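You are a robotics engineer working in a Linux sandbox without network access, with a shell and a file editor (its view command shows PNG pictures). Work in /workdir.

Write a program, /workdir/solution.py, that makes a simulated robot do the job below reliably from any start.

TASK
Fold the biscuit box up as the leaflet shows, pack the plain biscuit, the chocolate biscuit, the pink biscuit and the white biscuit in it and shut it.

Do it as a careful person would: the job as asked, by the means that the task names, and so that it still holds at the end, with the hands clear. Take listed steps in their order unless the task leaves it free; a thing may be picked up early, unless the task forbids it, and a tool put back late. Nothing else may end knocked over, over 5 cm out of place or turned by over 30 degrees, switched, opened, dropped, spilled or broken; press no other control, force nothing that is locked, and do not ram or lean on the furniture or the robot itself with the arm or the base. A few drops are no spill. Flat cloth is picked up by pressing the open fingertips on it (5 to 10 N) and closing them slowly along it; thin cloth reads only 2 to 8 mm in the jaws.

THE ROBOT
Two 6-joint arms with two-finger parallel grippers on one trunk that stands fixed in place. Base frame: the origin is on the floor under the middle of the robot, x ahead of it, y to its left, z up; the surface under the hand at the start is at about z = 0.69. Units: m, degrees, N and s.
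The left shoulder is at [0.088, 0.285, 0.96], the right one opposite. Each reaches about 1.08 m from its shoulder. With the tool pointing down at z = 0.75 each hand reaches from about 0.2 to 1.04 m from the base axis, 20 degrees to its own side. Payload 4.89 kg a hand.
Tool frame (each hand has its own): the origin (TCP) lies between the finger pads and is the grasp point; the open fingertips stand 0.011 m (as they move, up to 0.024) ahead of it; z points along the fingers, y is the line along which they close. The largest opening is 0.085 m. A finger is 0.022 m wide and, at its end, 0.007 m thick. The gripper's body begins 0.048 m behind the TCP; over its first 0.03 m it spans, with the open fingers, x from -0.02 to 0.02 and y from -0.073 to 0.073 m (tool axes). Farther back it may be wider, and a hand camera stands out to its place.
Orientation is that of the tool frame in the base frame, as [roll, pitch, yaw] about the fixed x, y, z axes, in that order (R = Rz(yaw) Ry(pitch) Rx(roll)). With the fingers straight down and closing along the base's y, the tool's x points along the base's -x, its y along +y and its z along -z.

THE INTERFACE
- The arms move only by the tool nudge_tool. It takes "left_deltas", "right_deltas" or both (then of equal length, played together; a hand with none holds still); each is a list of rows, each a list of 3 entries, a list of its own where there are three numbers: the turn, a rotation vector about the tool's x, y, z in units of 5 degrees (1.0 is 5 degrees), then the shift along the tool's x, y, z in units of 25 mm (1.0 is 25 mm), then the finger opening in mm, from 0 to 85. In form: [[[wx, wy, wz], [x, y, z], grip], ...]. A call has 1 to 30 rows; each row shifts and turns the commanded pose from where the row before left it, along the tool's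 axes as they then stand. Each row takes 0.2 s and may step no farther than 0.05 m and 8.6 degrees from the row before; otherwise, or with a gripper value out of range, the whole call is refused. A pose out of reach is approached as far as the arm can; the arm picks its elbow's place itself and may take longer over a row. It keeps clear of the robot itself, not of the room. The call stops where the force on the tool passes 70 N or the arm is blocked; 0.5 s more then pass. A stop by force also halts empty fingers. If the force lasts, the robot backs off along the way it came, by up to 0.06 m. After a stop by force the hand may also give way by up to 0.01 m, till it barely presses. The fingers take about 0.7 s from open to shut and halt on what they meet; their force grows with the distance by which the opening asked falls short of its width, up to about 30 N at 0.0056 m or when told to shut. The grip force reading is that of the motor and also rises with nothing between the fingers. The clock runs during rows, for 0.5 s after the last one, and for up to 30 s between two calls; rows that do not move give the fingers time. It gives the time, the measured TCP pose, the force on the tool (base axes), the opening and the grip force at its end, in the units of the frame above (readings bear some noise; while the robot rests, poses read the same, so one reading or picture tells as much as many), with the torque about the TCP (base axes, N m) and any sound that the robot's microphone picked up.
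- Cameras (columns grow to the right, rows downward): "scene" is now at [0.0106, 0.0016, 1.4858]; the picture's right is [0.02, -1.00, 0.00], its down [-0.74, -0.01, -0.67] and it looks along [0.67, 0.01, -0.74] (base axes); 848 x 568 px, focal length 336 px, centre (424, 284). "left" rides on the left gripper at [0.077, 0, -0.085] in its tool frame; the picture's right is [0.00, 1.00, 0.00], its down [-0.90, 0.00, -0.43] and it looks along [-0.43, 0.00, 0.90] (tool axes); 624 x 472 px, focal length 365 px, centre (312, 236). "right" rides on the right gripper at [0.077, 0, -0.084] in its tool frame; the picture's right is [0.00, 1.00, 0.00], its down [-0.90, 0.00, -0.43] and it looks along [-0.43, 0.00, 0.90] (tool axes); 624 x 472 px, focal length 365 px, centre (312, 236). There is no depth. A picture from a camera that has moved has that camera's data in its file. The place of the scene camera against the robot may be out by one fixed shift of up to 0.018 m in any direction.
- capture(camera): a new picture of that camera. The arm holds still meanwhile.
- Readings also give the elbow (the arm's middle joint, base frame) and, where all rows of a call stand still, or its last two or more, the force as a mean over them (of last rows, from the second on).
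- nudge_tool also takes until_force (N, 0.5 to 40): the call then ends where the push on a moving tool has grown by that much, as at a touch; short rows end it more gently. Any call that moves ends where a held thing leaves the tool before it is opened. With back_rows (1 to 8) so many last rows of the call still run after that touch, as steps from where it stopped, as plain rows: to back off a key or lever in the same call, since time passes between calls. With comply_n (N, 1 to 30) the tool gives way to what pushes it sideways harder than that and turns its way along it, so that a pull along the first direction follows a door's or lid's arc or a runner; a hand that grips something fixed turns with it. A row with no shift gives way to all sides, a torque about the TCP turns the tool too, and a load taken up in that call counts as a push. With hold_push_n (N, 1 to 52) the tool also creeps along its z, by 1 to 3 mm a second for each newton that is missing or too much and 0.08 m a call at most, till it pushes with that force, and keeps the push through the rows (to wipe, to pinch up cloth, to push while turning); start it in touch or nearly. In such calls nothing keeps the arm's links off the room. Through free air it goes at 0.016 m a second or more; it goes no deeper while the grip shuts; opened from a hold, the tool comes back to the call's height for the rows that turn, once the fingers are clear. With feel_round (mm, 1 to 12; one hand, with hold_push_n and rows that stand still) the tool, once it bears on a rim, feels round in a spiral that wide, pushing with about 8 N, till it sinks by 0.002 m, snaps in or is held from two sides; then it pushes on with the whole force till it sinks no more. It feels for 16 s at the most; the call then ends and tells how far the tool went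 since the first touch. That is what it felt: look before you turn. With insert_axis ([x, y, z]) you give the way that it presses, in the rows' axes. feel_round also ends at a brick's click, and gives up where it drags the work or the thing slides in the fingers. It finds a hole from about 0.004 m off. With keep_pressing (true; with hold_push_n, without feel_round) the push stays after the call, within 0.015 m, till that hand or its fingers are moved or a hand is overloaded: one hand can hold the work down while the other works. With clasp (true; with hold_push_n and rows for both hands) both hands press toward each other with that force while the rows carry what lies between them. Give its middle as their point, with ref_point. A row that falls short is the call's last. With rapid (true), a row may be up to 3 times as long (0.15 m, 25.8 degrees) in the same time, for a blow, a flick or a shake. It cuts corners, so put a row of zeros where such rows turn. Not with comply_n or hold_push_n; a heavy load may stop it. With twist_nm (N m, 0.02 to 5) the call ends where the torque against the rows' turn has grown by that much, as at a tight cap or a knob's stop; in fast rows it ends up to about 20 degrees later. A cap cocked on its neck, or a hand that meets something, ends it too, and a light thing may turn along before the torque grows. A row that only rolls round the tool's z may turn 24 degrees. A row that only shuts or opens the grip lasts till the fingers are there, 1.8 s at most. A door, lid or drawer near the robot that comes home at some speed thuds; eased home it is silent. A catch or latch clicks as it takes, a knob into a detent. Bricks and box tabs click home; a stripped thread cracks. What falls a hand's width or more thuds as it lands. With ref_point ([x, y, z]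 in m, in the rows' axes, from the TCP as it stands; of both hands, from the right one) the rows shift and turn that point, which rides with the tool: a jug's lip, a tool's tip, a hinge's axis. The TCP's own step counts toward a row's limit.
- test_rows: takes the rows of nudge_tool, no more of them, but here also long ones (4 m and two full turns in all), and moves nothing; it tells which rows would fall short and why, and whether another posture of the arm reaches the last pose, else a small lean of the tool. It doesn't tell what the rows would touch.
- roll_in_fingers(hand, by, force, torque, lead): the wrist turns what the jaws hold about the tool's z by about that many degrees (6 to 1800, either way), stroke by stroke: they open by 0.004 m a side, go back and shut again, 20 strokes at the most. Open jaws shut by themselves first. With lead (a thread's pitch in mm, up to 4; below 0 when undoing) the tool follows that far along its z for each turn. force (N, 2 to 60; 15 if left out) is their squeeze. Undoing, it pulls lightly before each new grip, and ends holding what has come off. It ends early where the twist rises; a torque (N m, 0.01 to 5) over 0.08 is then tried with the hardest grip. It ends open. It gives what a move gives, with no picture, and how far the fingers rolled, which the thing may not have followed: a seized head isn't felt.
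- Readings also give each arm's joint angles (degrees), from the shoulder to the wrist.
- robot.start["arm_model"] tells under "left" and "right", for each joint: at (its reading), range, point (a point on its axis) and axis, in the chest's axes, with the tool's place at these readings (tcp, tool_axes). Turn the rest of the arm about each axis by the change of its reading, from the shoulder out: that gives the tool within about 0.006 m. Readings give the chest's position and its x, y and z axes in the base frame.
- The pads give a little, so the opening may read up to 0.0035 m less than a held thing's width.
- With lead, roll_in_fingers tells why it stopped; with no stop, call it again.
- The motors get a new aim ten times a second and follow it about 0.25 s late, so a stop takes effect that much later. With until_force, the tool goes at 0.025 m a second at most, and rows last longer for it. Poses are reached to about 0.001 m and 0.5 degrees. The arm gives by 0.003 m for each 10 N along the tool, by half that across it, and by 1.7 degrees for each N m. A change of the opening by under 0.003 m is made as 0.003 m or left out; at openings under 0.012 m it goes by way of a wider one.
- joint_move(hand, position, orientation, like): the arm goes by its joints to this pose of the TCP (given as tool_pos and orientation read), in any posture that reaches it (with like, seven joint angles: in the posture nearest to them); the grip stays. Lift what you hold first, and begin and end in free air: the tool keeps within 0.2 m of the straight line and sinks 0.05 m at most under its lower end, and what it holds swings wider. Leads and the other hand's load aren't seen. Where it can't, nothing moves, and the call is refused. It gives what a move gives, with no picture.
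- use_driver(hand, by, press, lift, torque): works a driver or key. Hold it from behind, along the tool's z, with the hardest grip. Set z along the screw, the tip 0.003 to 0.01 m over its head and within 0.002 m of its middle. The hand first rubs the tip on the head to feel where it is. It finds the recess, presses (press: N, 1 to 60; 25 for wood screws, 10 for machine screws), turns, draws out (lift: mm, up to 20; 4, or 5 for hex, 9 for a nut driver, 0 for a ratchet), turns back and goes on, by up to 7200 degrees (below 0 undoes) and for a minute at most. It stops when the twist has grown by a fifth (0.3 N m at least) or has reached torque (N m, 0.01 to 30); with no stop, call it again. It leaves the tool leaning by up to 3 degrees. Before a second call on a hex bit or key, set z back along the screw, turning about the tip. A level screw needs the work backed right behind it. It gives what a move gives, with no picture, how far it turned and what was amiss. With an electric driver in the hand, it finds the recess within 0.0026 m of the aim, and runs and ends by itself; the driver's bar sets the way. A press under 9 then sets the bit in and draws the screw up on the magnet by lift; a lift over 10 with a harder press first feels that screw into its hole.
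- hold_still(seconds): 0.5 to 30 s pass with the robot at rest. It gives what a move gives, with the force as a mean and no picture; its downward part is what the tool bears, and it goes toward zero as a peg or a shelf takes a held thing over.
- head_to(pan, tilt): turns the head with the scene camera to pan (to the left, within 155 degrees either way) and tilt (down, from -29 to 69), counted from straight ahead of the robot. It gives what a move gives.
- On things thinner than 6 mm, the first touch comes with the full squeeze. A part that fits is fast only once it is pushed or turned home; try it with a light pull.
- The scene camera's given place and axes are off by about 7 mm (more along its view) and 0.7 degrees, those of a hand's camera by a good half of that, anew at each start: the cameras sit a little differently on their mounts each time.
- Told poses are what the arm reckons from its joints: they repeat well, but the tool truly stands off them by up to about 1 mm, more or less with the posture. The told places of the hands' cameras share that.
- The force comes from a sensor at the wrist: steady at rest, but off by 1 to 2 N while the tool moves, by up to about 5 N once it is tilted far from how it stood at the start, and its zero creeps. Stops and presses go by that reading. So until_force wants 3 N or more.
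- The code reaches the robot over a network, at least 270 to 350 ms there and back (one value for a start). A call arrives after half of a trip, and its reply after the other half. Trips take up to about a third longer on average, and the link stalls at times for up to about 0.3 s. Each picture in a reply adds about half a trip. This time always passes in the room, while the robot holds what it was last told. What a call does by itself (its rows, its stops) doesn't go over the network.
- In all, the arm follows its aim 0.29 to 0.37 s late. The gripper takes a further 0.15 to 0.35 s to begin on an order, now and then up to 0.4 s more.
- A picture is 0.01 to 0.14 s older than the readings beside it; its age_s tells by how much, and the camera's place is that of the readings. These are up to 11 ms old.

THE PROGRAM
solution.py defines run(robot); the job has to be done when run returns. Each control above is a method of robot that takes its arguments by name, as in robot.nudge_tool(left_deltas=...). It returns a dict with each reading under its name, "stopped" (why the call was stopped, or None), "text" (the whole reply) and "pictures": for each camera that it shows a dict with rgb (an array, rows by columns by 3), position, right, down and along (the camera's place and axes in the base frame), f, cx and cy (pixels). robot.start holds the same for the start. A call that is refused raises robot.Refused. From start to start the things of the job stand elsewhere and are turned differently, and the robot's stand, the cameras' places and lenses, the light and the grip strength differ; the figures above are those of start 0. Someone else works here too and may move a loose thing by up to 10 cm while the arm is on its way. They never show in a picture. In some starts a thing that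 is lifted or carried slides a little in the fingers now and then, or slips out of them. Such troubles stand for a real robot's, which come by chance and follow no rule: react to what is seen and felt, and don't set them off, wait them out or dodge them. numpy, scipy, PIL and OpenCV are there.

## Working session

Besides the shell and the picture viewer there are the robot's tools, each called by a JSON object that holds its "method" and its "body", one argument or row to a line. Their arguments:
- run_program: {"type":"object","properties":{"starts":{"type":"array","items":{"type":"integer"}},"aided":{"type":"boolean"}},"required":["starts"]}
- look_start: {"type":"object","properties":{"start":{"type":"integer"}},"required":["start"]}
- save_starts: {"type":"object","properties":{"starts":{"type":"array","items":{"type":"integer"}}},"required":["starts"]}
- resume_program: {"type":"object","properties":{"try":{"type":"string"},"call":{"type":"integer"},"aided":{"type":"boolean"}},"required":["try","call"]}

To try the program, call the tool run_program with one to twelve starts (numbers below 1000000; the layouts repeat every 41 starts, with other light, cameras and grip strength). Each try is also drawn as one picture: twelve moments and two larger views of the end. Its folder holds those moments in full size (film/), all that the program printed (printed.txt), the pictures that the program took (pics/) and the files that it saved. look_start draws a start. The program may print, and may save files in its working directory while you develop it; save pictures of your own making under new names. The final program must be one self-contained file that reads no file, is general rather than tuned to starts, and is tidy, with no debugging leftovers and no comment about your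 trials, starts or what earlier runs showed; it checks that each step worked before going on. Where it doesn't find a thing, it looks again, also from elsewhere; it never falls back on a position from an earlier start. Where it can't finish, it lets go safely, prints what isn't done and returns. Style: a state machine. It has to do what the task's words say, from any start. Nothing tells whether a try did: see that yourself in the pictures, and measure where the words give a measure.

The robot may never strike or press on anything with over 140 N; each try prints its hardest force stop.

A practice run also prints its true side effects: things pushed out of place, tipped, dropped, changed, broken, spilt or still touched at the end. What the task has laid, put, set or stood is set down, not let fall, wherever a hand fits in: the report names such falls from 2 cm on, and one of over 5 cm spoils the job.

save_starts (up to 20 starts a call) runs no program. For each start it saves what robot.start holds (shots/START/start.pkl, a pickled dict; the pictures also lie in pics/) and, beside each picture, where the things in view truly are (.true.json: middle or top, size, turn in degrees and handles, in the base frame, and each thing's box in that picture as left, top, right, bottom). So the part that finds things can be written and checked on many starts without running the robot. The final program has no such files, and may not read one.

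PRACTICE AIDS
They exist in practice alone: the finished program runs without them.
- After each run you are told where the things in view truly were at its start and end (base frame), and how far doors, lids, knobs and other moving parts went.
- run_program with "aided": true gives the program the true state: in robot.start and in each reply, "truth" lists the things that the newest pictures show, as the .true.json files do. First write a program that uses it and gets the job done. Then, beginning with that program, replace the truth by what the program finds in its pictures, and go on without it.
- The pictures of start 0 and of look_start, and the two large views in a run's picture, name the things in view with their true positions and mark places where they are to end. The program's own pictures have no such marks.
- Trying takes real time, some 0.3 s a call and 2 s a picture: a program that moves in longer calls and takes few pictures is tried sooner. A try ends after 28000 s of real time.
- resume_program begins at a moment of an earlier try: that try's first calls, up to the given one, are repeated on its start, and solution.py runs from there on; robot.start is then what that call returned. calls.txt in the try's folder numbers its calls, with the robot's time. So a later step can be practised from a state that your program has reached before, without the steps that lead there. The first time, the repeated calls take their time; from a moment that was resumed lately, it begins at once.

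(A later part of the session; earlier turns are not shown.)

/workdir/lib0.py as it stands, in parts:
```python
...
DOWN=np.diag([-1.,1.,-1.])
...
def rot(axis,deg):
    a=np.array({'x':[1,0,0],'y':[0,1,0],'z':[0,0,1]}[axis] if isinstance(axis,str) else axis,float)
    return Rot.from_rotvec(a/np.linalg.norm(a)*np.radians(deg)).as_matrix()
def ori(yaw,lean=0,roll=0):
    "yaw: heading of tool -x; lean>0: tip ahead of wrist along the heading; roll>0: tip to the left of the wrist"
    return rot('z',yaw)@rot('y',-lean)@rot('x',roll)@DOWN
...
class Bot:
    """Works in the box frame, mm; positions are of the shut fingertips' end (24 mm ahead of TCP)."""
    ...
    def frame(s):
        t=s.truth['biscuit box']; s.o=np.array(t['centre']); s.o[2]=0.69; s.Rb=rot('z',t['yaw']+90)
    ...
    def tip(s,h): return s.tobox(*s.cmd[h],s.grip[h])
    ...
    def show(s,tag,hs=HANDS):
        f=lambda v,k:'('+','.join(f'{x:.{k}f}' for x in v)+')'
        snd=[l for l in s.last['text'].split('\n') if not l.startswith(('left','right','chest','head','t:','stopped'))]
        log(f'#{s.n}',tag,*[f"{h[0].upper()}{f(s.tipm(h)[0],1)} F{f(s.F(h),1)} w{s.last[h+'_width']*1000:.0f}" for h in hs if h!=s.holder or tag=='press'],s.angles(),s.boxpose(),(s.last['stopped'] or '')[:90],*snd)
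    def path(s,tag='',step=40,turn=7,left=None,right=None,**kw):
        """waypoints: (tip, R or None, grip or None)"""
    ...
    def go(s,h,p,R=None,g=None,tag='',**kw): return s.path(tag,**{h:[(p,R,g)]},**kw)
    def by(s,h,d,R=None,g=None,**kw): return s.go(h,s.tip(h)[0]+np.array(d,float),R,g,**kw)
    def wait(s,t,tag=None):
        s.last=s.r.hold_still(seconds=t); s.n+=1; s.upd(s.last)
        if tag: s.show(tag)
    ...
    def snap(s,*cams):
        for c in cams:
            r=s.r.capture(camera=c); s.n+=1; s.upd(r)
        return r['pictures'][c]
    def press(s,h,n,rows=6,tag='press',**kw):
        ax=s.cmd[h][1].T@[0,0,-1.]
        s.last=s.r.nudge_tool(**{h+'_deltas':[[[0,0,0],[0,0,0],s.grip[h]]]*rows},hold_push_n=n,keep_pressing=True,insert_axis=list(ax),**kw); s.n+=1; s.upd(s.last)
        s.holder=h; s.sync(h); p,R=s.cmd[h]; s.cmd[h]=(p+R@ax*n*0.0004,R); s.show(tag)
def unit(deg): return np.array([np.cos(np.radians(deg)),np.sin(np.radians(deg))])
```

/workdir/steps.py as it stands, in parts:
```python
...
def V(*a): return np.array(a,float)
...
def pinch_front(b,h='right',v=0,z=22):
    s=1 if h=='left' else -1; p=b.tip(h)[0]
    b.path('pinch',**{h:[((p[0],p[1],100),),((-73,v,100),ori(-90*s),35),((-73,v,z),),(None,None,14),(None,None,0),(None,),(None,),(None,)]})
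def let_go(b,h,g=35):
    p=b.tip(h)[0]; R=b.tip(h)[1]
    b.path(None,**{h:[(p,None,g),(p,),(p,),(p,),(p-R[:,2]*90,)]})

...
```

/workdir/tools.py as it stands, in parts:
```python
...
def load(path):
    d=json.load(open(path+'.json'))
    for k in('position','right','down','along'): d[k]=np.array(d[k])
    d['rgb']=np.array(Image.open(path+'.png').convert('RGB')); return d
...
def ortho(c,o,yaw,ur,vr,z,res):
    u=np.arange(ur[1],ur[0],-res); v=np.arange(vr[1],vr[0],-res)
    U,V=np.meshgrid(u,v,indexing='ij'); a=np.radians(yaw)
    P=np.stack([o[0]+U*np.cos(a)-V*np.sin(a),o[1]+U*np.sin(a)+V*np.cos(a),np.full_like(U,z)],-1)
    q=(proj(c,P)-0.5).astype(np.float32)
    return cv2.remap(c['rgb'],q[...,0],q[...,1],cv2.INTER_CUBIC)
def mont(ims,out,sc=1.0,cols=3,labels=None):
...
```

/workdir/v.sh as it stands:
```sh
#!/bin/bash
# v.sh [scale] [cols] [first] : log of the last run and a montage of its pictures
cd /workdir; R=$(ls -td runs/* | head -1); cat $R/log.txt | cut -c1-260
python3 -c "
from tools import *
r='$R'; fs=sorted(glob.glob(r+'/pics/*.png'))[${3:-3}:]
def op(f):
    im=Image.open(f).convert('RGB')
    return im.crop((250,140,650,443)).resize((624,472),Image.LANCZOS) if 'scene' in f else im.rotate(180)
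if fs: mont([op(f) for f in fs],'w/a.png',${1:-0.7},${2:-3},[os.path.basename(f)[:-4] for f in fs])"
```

```bash
cd /workdir
cat > solution.py <<'E'
import sys; sys.path.insert(0,'/workdir')
from steps import *
def run(robot):
    b=Bot(robot); b.frame(); b.mute='LF RF FW WT IW LB RB LS RS'.split()
    let_go(b,'left'); b.go('right',(0,-220,120),ori(0),0)
    pinch_front(b,'left'); b.by('left',(-70,-50,1),step=15); b.by('left',(0,0,-1))
    b.snap('scene'); b.frame()
    P,R=b.tip('left'); E=V(-78,0,0)
    tilt=lambda t:(E+rot('y',-t)@(P-E),rot('y',-t)@R)
    b.path('tilt',turn=3,left=[tilt(15)]); b.snap('scene')
    h='right'; L=235.5
    def under(t):
        c,n=unit(t); return V(76.5+L*c+9,-30,1.5+L*n-15)
    b.path('in',**{h:[((345,-220,100),),((345,-30,100),),((345,-30,40),),(under(14)+V(2,0,0),)]})
    b.path('flat',turn=3,left=[tilt(0)]); b.snap('scene')
    for ts in np.array_split(np.arange(16,97,4),4): b.path('up',step=20,**{h:[(under(t),) for t in ts]})
    b.snap('scene')
    b.path('down',step=20,**{h:[(under(t),) for t in np.arange(92,30,-4)]})
    b.path('off',**{h:[((310,-30,220),),((150,-30,220),ori(90,25))]}); b.snap('scene')
    on=lambda t:(V(76.5+135*unit(t)[0]-9*unit(t)[1],-25,1.5+135*unit(t)[1]+9),)
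    b.path('lay',step=15,**{h:[on(t) for t in np.arange(70,-1,-10)]})
    b.press(h,35); b.wait(10,'wait'); b.snap('scene')
    b.path('open',left=[(P,None,35),(P,),(P,),(P,),(P,)]); b.snap('scene')
    b.by('left',(0,0,100),step=10); b.snap('scene'); b.wait(10,'wait')
    b.by(h,(0,0,20),step=10); b.by(h,(0,0,30),step=10);b.by(h,(0,0,50),step=10); b.snap('scene'); b.wait(2,'wait')
E
```

```text
(no output)
```

{"method": "resume_program", "body": {
  "try": "024_start3",
  "call": 118,
  "aided": true
}}

```text
start 3: the program crashed; ended at 354 s after 9 calls; force stops 0; side effects: box front is still touched; box inner is still touched; picture: runs/033_start3/film.png
truly, at the start (base frame, m): biscuit box middle [0.664, -0.13, 0.691], turned -90.0 degrees; plain biscuit middle [0.713, 0.172, 0.708], turned 33.0 degrees; biscuit box inside top [0.666, -0.13, 0.693], turned -90.0 degrees; chocolate biscuit middle [0.664, 0.242, 0.708], turned 83.0 degrees; pink biscuit middle [0.635, 0.121, 0.708], turned 133.0 degrees; white biscuit middle [0.586, 0.191, 0.708], turned -177.0 degrees; biscuit tray middle [0.65, 0.182, 0.694], turned 123.0 degrees; box leaflet middle [0.93, 0.237, 0.823], turned -93.0 degrees; biscuit box right side middle [0.664, -0.242, 0.691], turned to -0.0 degrees (shut 90.0, open 0.0); biscuit box right front ear middle [0.562, -0.242, 0.691], turned to -0.0 degrees (shut 90.0, open 0.0); biscuit box front wall middle [0.562, -0.13, 0.691], turned to -0.0 degrees (shut 90.0, open 0.0); biscuit box wall top middle [0.533, -0.13, 0.691], turned to -0.0 degrees (shut 90.0, open 0.0); biscuit box inner wall middle [0.505, -0.13, 0.691], turned to -0.0 degrees (shut 90.0, open 0.0); biscuit box right back ear middle [0.766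, -0.242, 0.691], turned to 0.0 degrees (shut 90.0, open 0.0); biscuit box back wall middle [0.767, -0.13, 0.691], turned to -0.0 degrees (shut 90.0, open 0.0); biscuit box left side middle [0.664, -0.018, 0.691], turned to -0.0 degrees (shut 90.0, open 0.0)
truly, at the end (base frame, m): biscuit box middle [0.601, -0.181, 0.711], turned -91.0 degrees; biscuit box wall top middle [0.517, -0.18, 0.742], turned to 89.0 degrees (shut 90.0, open 0.0); biscuit box inner wall middle [0.526, -0.18, 0.718], turned to 91.5 degrees (shut 90.0, open 0.0); biscuit box front wall middle [0.52, -0.18, 0.716], turned to 89.5 degrees (shut 90.0, open 0.0); biscuit box left front ear middle [0.524, -0.123, 0.717], turned to 89.6 degrees (shut 90.0, open 0.0); biscuit box left side middle [0.595, -0.095, 0.736], turned to 90.0 degrees (shut 90.0, open 0.0); biscuit box lid flap middle [0.885, -0.185, 0.776], turned to 0.0 degrees (shut 90.0, open 0.0); biscuit box right side middle [0.593, -0.268, 0.736], turned to 89.2 degrees (shut 90.0, open 0.0); biscuit box left back ear middle [0.666, -0.124, 0.754], turned to 89.6 degrees (shut 90.0, open 0.0); biscuit box right lid wing middle [0.796, -0.285, 0.757], turned to 0.0 degrees (shut 90.0, open 0.0); biscuit box back wall middle [0.7, -0.182, 0.736], turned to -1.7 degrees (shut 90.0, open 0.0); biscuit box lid middle [0.794, -0.184, 0.757], turned to -0.6 degrees (shut 90.0, open 0.0); biscuit box left lid wing middle [0.799, -0.082, 0.757], turned to 0.2 degrees (shut 90.0, open 0.0); biscuit tray middle [0.65, 0.182, 0.694], turned 123.0 degrees
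truly, parts that move: biscuit box right side turns from 90 (shut) to 0 (open) degrees: -0 at the start, -0 to 89.2 on the way, 89.2 at the end; biscuit box right front ear turns from 90 (shut) to 0 (open) degrees: -0 at the start, -0 to 89.6 on the way, 89.6 at the end; biscuit box front wall turns from 90 (shut) to 0 (open) degrees: -0 at the start, -0 to 89.7 on the way, 89.5 at the end; biscuit box wall top turns from 90 (shut) to 0 (open) degrees: -0 at the start, -0 to 89.1 on the way, 89 at the end; biscuit box inner wall turns from 90 (shut) to 0 (open) degrees: -0 at the start, -0 to 91.5 on the way, 91.5 at the end; biscuit box right back ear turns from 90 (shut) to 0 (open) degrees: 0 at the start, 0 to 88.2 on the way, 88.2 at the end; biscuit box back wall turns from 90 (shut) to 0 (open) degrees: -0 at the start, -1.7 to 0.1 on the way, -1.7 at the end; biscuit box left side turns from 90 (shut) to 0 (open) degrees: -0 at the start, -0 to 90 on the way, 90 at the end
reach
```

```bash
cd /workdir; ./v.sh 0.5 4 1 | tail -24
```

```text
#5  L(-142.9,-49.8,22.9) F(0.5,0.3,0.5) w10 R(-0.3,-220.5,120.1) F(1.0,0.7,-0.5) w0  box(-69,-52,2,y0,t0) 
#7 tilt L(-80.0,1.8,23.3) F(0.0,-0.6,0.1) w10 R(68.8,-168.4,120.1) F(1.0,1.0,-0.3) w0 BW=-2 LID=-1 box(-4,-0,21,y0,t15) 
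t: 353.7
left_tool_pos: [0.518, -0.1774, 0.7363]
left_orientation: [165.1, 0.1, 89.3]
left_wrist_force: [-0.1, 0.0, -0.1]
left_ft_torque: [-0.01, 0.07, -0.03]
left_width: 0.0097
left_finger_force: 28.2
left_joint angles: [45.6, 50.6, 0.0, 84.6, 145.9, 100.3, -46.1]
left_elbow: [0.285, 0.18, 1.2302]
right_tool_pos: [0.9471, -0.2759, 0.8126]
right_orientation: [179.8, -0.1, 179.0]
right_wrist_force: [0.6, -0.2, -0.4]
right_ft_torque: [0.02, 0.08, -0.01]
right_width: 0.0
right_finger_force: 19.9
right_joint angles: [0.6, 70.2, 0.0, 27.1, 97.2, 89.8, 1.6]
right_elbow: [0.46, -0.4091, 1.1042]
right hand out of reach, approached as far as the arm can: row 12 (row 12: the arm would meet the other arm; short by 0.021 m and 0.0 degrees)
right joints allow a turn about the tool's z of: [170.0, -170.0]
chest position: [-0.0002, -0.0001, 0.96]
chest axes: [[1.0, 0.0002, 0.0], [-0.0002, 1.0, 0.0], [0.0, 0.0, 1.0]]
head pan, tilt: [-0.2, 50.4]
```

```bash
cd /workdir; cat > w/lay.py <<'E'
import sys; sys.path.insert(0,'/workdir')
from tools import *
import pickle
ims=[]
for s in range(40):
    c=load(f'shots/{s}/pics/000_scene')
    T=json.load(open(f'shots/{s}/pics/000_scene.true.json'))
    T=T if isinstance(T,list) else T['things']
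    D={t['name']:t for t in T}
    for cam in('left','right'):
        X=json.load(open(f'shots/{s}/pics/000_{cam}.true.json')); X=X if isinstance(X,list) else X['things']
        for t in X: D.setdefault(t['name'],t)
    f=lambda n:(f"{D[n]['centre'][0]:.2f},{D[n]['centre'][1]:.2f},{D[n]['yaw']:.0f}" if n in D else '-')
    print(s,'box',f('biscuit box'),'tray',f('biscuit tray'),'leaf',f('box leaflet'),'flour',f('floured tray'))
    if s==3: print({n:t.get('size') for n,t in D.items() if 'box ' not in n[4:]})
    im=ortho(c,(0,0),0,(0.3,1.2),(-0.85,0.55),0.69,0.004); ims.append(im)
mont(ims[:20],'w/a.png',1,5,[str(i) for i in range(20)])
E
python3 w/lay.py
```

```text
0 box 0.72,-0.10,-116 tray - leaf - flour -
1 box 0.68,-0.04,-109 tray 0.76,0.23,-15 leaf - flour -
2 box 0.62,-0.11,-96 tray 0.59,0.19,-120 leaf 0.88,0.25,-88 flour -
3 box 0.66,-0.13,-90 tray 0.65,0.18,123 leaf 0.93,0.24,-93 flour -
{'biscuit box': [0.173, 0.153, 0.003], 'plain biscuit': [0.052, 0.052, 0.028], 'chocolate biscuit': [0.052, 0.052, 0.028], 'pink biscuit': [0.052, 0.052, 0.028], 'white biscuit': [0.052, 0.052, 0.028], 'biscuit tray': [0.17, 0.2, 0.008], 'box leaflet': [0.42, 0.193, 0.265]}
4 box 0.69,-0.14,-93 tray 0.77,0.13,-167 leaf 1.00,0.20,-90 flour -
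5 box 0.65,-0.06,-111 tray 0.61,0.20,75 leaf 0.86,0.30,-89 flour -
6 box 0.71,-0.15,-107 tray - leaf - flour -
7 box 0.66,-0.21,-119 tray - leaf - flour -
8 box 0.67,-0.17,-105 tray 0.76,0.13,170 leaf - flour -
9 box 0.70,-0.07,-102 tray 0.63,0.18,-102 leaf 0.91,0.31,-81 flour -
10 box 0.69,-0.19,-92 tray 0.70,0.06,104 leaf 0.94,0.15,-87 flour -
11 box 0.73,-0.27,-95 tray 0.66,0.03,-44 leaf - flour -
12 box 0.68,-0.08,-87 tray 0.72,0.20,-166 leaf - flour -
13 box 0.71,-0.17,-102 tray 0.75,0.09,-170 leaf - flour -
14 box 0.61,-0.23,-106 tray - leaf - flour -
15 box 0.72,-0.16,-107 tray 0.69,0.14,168 leaf - flour -
16 box 0.74,-0.20,-106 tray 0.66,0.08,23 leaf - flour -
17 box 0.66,-0.09,-108 tray - leaf - flour -
18 box 0.70,-0.07,-105 tray 0.71,0.20,-16 leaf - flour -
19 box 0.64,-0.21,-98 tray 0.66,0.06,-104 leaf - flour -
20 box 0.57,-0.12,-108 tray 0.64,0.12,0 leaf 0.87,0.26,-87 flour -
21 box 0.69,-0.08,-118 tray 0.75,0.22,142 leaf - flour -
22 box 0.69,-0.22,-86 tray - leaf 0.91,0.14,-92 flour -
23 box 0.66,-0.22,-90 tray 0.65,0.07,25 leaf - flour -
24 box 0.67,-0.09,-108 tray 0.65,0.17,-89 leaf - flour -
25 box 0.69,-0.14,-118 tray 0.69,0.13,57 leaf - flour -
26 box 0.69,-0.22,-107 tray 0.67,0.04,98 leaf - flour -
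27 box 0.65,-0.17,-111 tray 0.66,0.13,154 leaf - flour -
28 box 0.61,-0.21,-101 tray 0.71,0.07,77 leaf 0.94,0.16,-91 flour -
29 box 0.57,-0.16,-99 tray 0.62,0.13,35 leaf 0.87,0.20,-91 flour -
30 box 0.74,-0.22,-103 tray - leaf - flour -
31 box 0.71,-0.14,-105 tray 0.78,0.13,137 leaf - flour -
32 box 0.76,-0.25,-101 tray - leaf - flour -
33 box 0.74,-0.05,-124 tray 0.69,0.23,-45 leaf - flour -
34 box 0.68,-0.18,-90 tray 0.67,0.11,-132 leaf - flour -
35 box 0.62,-0.23,-92 tray 0.65,0.05,8 leaf 0.89,0.12,-91 flour -
36 box 0.72,-0.16,-107 tray 0.72,0.09,-114 leaf - flour -
37 box 0.62,-0.05,-99 tray 0.59,0.23,178 leaf - flour -
38 box 0.65,-0.15,-93 tray - leaf 0.91,0.17,-97 flour -
39 box 0.61,-0.24,-101 tray - leaf - flour -
```

View /workdir/w/a.png

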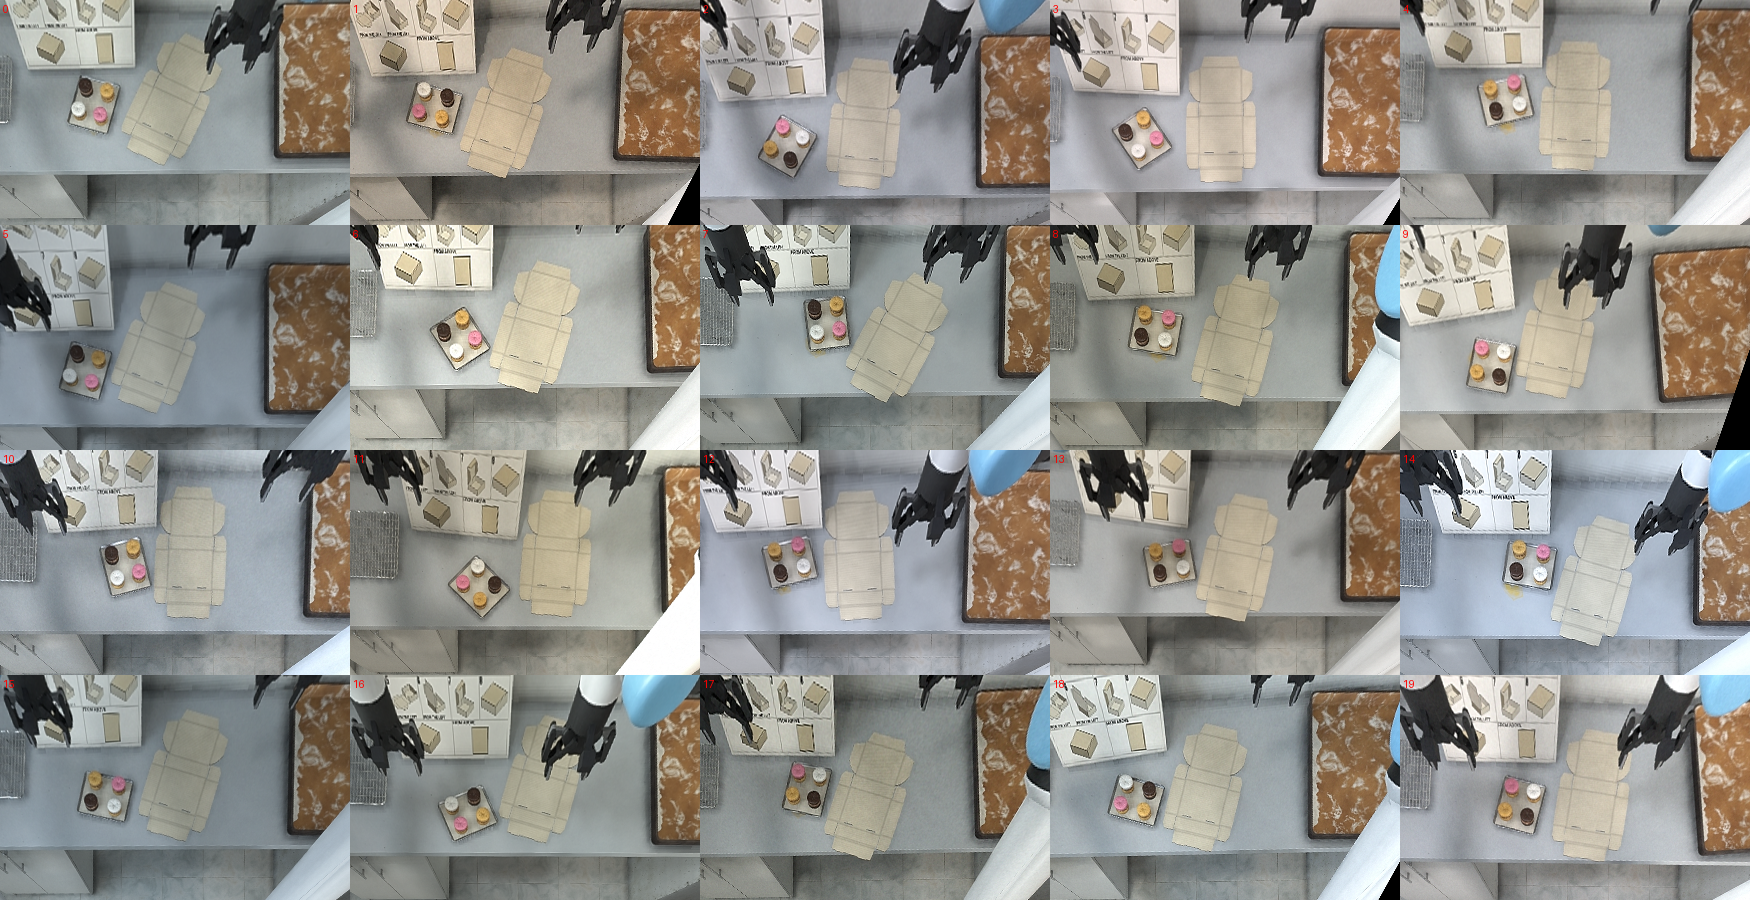

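```bash
cd /workdir
cat > solution.py <<'E'
import sys; sys.path.insert(0,'/workdir')
from steps import *
def run(robot):
    b=Bot(robot); b.frame(); b.mute='LF RF FW WT IW LB RB LS RS'.split()
    let_go(b,'left'); b.go('right',(0,-330,160),ori(0),0)
    p=b.tip('left')[0]
    b.path('pinch',left=[((p[0],p[1],100),),((-73,0,100),ori(90),35),((-73,0,22),),(None,None,14),(None,None,0),(None,),(None,),(None,)])
    P,R=b.tip('left')
    b.path('turn',step=15,turn=4,left=[(V(-45,-20,0)*k+rot('z',-90*k)@P+V(0,0,.7),rot('z',-90*k)@R) for k in np.linspace(0,1,24)[1:]])
    b.snap('scene'); b.frame()
    P,R=b.tip('left'); E=V(-78,0,0)
    tilt=lambda t:(E+rot('y',-t)@(P-E),rot('y',-t)@R)
    b.path('tilt',turn=3,left=[tilt(13)]); b.snap('scene')
    h='right'; L=235.5
    def under(t):
        c,n=unit(t); return V(76.5+L*c+9,0,1.5+L*n-15)
    b.path('in',**{h:[((345,0,150),ori(90)),((345,0,40),),(under(14)+V(-1,0,0),)]})
    b.path('flat',turn=3,left=[tilt(0)]); b.snap('scene')
    for ts in np.array_split(np.arange(16,97,4),4): b.path('up',step=20,**{h:[(under(t),) for t in ts]})
    b.snap('scene')
    b.path('down',step=20,**{h:[(under(t),) for t in np.arange(92,30,-4)]})
    b.path('off',**{h:[((310,0,220),),((150,0,220),)]}); b.snap('scene')
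    on=lambda t:(V(76.5+150*unit(t)[0]-9*unit(t)[1],0,1.5+150*unit(t)[1]+6),)
    b.path('lay',step=15,**{h:[on(t) for t in np.arange(60,-1,-10)]})
    b.press(h,20); b.wait(10,'wait'); b.snap('scene')
    b.path('open',left=[(P,None,35),(P,),(P,),(P,),(P,)]); b.snap('scene')
    b.by('left',(0,0,100),step=10); b.snap('scene'); b.wait(10,'wait')
E
```

```text
(no output)
```

{"method": "resume_program", "body": {
  "try": "024_start3",
  "call": 118,
  "aided": true
}}

```text
start 3: the program ran to its end; ended at 410 s after 27 calls; force stops 0; side effects: box lid is still touched; picture: runs/034_start3/film.png
truly, at the start (base frame, m): biscuit box middle [0.664, -0.13, 0.691], turned -90.0 degrees; plain biscuit middle [0.713, 0.172, 0.708], turned 33.0 degrees; biscuit box inside top [0.666, -0.13, 0.693], turned -90.0 degrees; chocolate biscuit middle [0.664, 0.242, 0.708], turned 83.0 degrees; pink biscuit middle [0.635, 0.121, 0.708], turned 133.0 degrees; white biscuit middle [0.586, 0.191, 0.708], turned -177.0 degrees; biscuit tray middle [0.65, 0.182, 0.694], turned 123.0 degrees; box leaflet middle [0.93, 0.237, 0.823], turned -93.0 degrees; biscuit box right side middle [0.664, -0.242, 0.691], turned to -0.0 degrees (shut 90.0, open 0.0); biscuit box right front ear middle [0.562, -0.242, 0.691], turned to -0.0 degrees (shut 90.0, open 0.0); biscuit box front wall middle [0.562, -0.13, 0.691], turned to -0.0 degrees (shut 90.0, open 0.0); biscuit box wall top middle [0.533, -0.13, 0.691], turned to -0.0 degrees (shut 90.0, open 0.0); biscuit box inner wall middle [0.505, -0.13, 0.691], turned to -0.0 degrees (shut 90.0, open 0.0); biscuit box right back ear middle [0.766, -0.242, 0.691], turned to 0.0 degrees (shut 90.0, open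 0.0); biscuit box back wall middle [0.767, -0.13, 0.691], turned to -0.0 degrees (shut 90.0, open 0.0); biscuit box left side middle [0.664, -0.018, 0.691], turned to -0.0 degrees (shut 90.0, open 0.0)
truly, at the end (base frame, m): biscuit box middle [0.625, -0.149, 0.692], turned 179.0 degrees; plain biscuit middle [0.713, 0.172, 0.708], turned 33.0 degrees; biscuit box inside top [0.625, -0.151, 0.693], turned 179.0 degrees; chocolate biscuit middle [0.664, 0.242, 0.708], turned 83.0 degrees; pink biscuit middle [0.635, 0.121, 0.708], turned 133.0 degrees; white biscuit middle [0.586, 0.191, 0.708], turned -177.0 degrees; biscuit box lid middle [0.621, -0.348, 0.691], turned to -0.0 degrees (shut 90.0, open 0.0); biscuit box lid flap middle [0.62, -0.441, 0.692], turned to 1.4 degrees (shut 90.0, open 0.0); biscuit box wall top middle [0.627, -0.076, 0.743], turned to 87.9 degrees (shut 90.0, open 0.0); biscuit box left lid wing middle [0.723, -0.354, 0.692], turned to 0.2 degrees (shut 90.0, open 0.0); biscuit box right lid wing middle [0.52, -0.35, 0.691], turned to 0.0 degrees (shut 90.0, open 0.0); biscuit box inner wall middle [0.627, -0.08, 0.718], turned to 91.3 degrees (shut 90.0, open 0.0); biscuit box front wall middle [0.627, -0.072, 0.718], turned to 89.4 degrees (shut 90.0, open 0.0); biscuit box back wall middle [0.623, -0.251, 0.691], turned to 0.2 degrees (shut 90.0, open 0.0); biscuit box left front ear middle [0.684, -0.077, 0.718], turned to 89.6 degrees (shut 90.0, open 0.0); biscuit box left back ear middle [0.682, -0.224, 0.717], turned to 89.6 degrees (shut 90.0, open 0.0)
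truly, parts that move: biscuit box right side turns from 90 (shut) to 0 (open) degrees: -0 at the start, -0 to 89.2 on the way, 89.2 at the end; biscuit box right front ear turns from 90 (shut) to 0 (open) degrees: -0 at the start, -0 to 90 on the way, 89.6 at the end; biscuit box front wall turns from 90 (shut) to 0 (open) degrees: -0 at the start, -0 to 90.4 on the way, 89.4 at the end; biscuit box wall top turns from 90 (shut) to 0 (open) degrees: -0 at the start, -0 to 89.1 on the way, 87.9 at the end; biscuit box inner wall turns from 90 (shut) to 0 (open) degrees: -0 at the start, -0 to 91.9 on the way, 91.3 at the end; biscuit box right back ear turns from 90 (shut) to 0 (open) degrees: 0 at the start, 0 to 88.3 on the way, 88.3 at the end; biscuit box back wall turns from 90 (shut) to 0 (open) degrees: -0 at the start, -0 to 88.4 on the way, 0.2 at the end; biscuit box left side turns from 90 (shut) to 0 (open) degrees: -0 at the start, -0 to 90 on the way, 90 at the end
```

```bash
cd /workdir; ./v.sh 0.5 4 0 | tail -24
```

```text
#2  L(44.6,85.8,79.7) F(1.9,0.7,1.0) w35 R(-0.1,-330.4,159.9) F(0.5,0.6,0.1) w0  box(0,-4,2,y0,t0) 
#3 pinch L(-72.6,-0.5,22.4) F(0.3,0.1,0.7) w10 R(0.1,-330.3,159.7) F(0.7,0.7,-0.1) w0  box(1,-3,2,y0,t0) 
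#4 turn L(-45.2,53.1,22.9) F(0.3,0.0,0.5) w10 R(0.1,-330.4,159.7) F(0.5,0.9,0.1) w0  box(-47,-20,2,y270,t0) 
#6 tilt L(-77.6,2.7,23.6) F(-0.0,0.3,1.3) w10 R(310.5,47.8,159.7) F(-0.9,0.6,-0.2) w0  box(-1,1,19,y360,t13) 
#8 in L(-81.1,2.6,22.6) F(-8.3,0.6,1.5) w10 R(315.2,0.0,44.4) F(8.3,0.2,1.3) w0  box(-5,1,17,y360,t12) 
#9 flat L(-74.0,2.3,22.4) F(-2.9,1.1,0.2) w10 R(312.9,-0.3,43.1) F(2.2,-0.3,-0.3) w0 FL=2 LID=10 box(0,0,2,y360,t0) 
#11 up L(-73.3,2.1,22.6) F(-1.3,0.7,0.4) w10 R(273.0,-0.1,123.9) F(0.7,-0.4,-0.5) w0 FL=3 LID=14 box(0,0,3,y360,t1) 
#12 up L(-73.3,2.0,22.6) F(-1.3,0.6,0.6) w10 R(214.2,-0.2,180.1) F(0.6,0.0,-0.5) w0 FL=3 LID=14 box(0,0,4,y360,t1) 
#13 up L(-73.1,2.4,22.7) F(-1.2,0.6,0.3) w10 R(139.6,-0.2,213.0) F(0.2,0.5,-0.3) w0 FL=3 LID=13 box(0,0,3,y360,t1) 
#14 up L(-73.2,2.4,22.6) F(-1.0,0.4,0.6) w10 R(57.9,-0.5,218.8) F(0.2,0.4,-0.2) w0 FL=3 LID=11 BW=88 box(1,-1,3,y360,t1) 
#16 down L(-73.1,2.4,22.6) F(-0.2,0.2,0.3) w10 R(282.1,-0.1,110.0) F(-0.1,0.6,0.3) w0 FL=1 box(0,0,2,y360,t0) 
#17 off L(-73.4,2.4,22.6) F(-0.4,0.2,0.2) w10 R(146.4,-0.5,218.9) F(0.1,0.8,-0.1) w0 FL=1 box(0,0,2,y360,t0) 
#19 lay L(-73.2,2.4,22.7) F(-0.3,0.3,0.2) w10 R(223.2,-0.2,6.3) F(-0.2,0.9,0.4) w0 LID=-3 FL=1 box(0,0,2,y360,t0) 
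#20 press L(-73.2,2.3,22.9) F(0.4,0.6,0.2) w10 R(223.0,-0.5,2.6) F(-0.3,-4.6,19.7) w0 FL=1 box(0,-1,2,y360,t0) 
#21 wait L(-73.3,2.2,22.9) F(-0.3,0.8,0.3) w10 FL=1 box(0,-1,2,y360,t0) 
#23 open L(-72.4,2.8,23.2) F(0.1,0.6,0.5) w36 FL=1 box(0,-1,2,y360,t0) 
#25  L(-73.5,1.2,123.3) F(-0.2,0.1,0.8) w36 FL=1 box(0,-1,2,y360,t0) 
#27 wait L(-72.8,1.7,123.2) F(-0.1,0.1,0.2) w36 FL=1 box(0,-1,2,y360,t0) 
```

View /workdir/w/a.png

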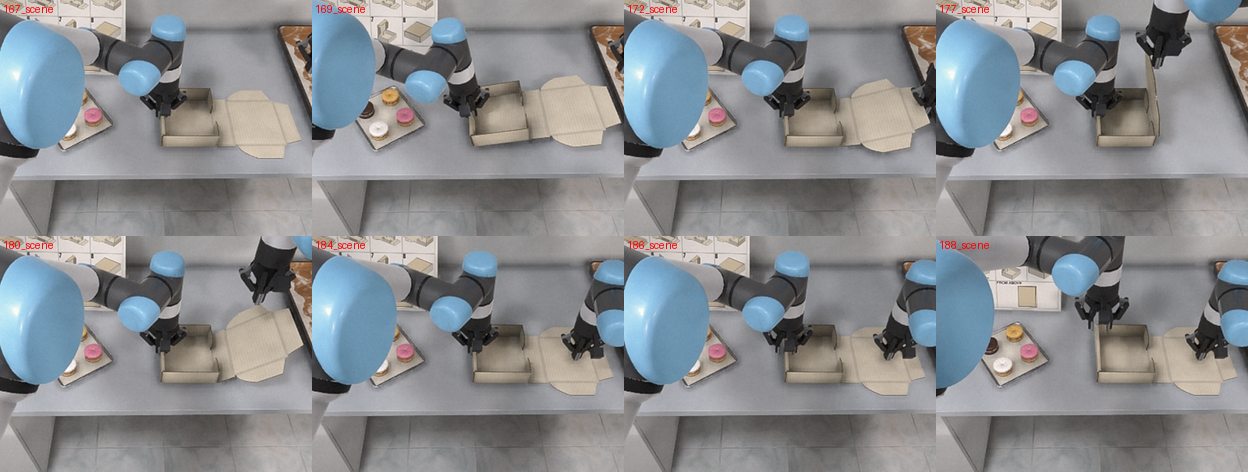

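```bash
cd /workdir
python3 - <<'E'
import json,numpy as np
seen={}
for s in range(40):
  for cam in('scene','left','right'):
    T=json.load(open(f'/workdir/shots/{s}/pics/000_{cam}.true.json')); T=T if isinstance(T,list) else T['things']
    D={t['name']:t for t in T}
    if 'biscuit box' not in D: continue
    b=D['biscuit box']; a=np.radians(b['yaw']+90); R=np.array([[np.cos(a),np.sin(a)],[-np.sin(a),np.cos(a)]])
    for n,t in D.items():
        if n.startswith('biscuit box'): seen.setdefault(n,[]).append(np.r_[R@(np.array(t['centre'][:2])-b['centre'][:2])*1000,np.array(t.get('size',[0,0,0]))*1000])
for n,v in seen.items(): print(n[12:],len(v),np.round(np.mean(v,0),1))
E
cat > solution.py <<'E'
import sys; sys.path.insert(0,'/workdir')
from steps import *
def view(b,h,u,v,z,yaw):
    R=rot('z',yaw)@rot('y',25)@DOWN
    cam=V(77,0,-85-24)
    b.go(h,V(u,v,z)-R@cam,R,0,tag='view'); b.snap(h)
def run(robot):
    b=Bot(robot); b.frame(); b.Rb=np.eye(3)
    b.path('park',left=[((-100,400,250),ori(0),0)],right=[((-100,-350,250),ori(0),0)]); b.snap('scene')
    for h,s in(('right',-1),('left',1)):
        view(b,h,-20,0,360,0); view(b,h,40,s*40,300,-s*90); view(b,h,-20,s*60,240,s*60)
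        b.go(h,(-100,s*380,250),ori(0),tag=None)
    b.frame(); h='right'; y=np.degrees(np.arctan2(b.Rb[1,0],b.Rb[0,0]))
    b.path(None,right=[((30,0,80),ori(90),70),((30,0,10),)])
    b.by(h,(0,0,-12),until_force=5,step=2,tag='touch'); b.by(h,(0,0,-1.5),tag='load')
    P,R=b.tip(h)
    for k in (.25,.5,1): b.path('drag',step=10,turn=2,right=[(P+rot('z',-y)@V(-30,-70,0)*k,rot('z',-y*k)@R)])
    b.by(h,(0,0,50)); b.snap('scene'); b.show('end')
E
```

```text
Traceback (most recent call last):
  File "<stdin>", line 10, in <module>
KeyError: 'centre'
```

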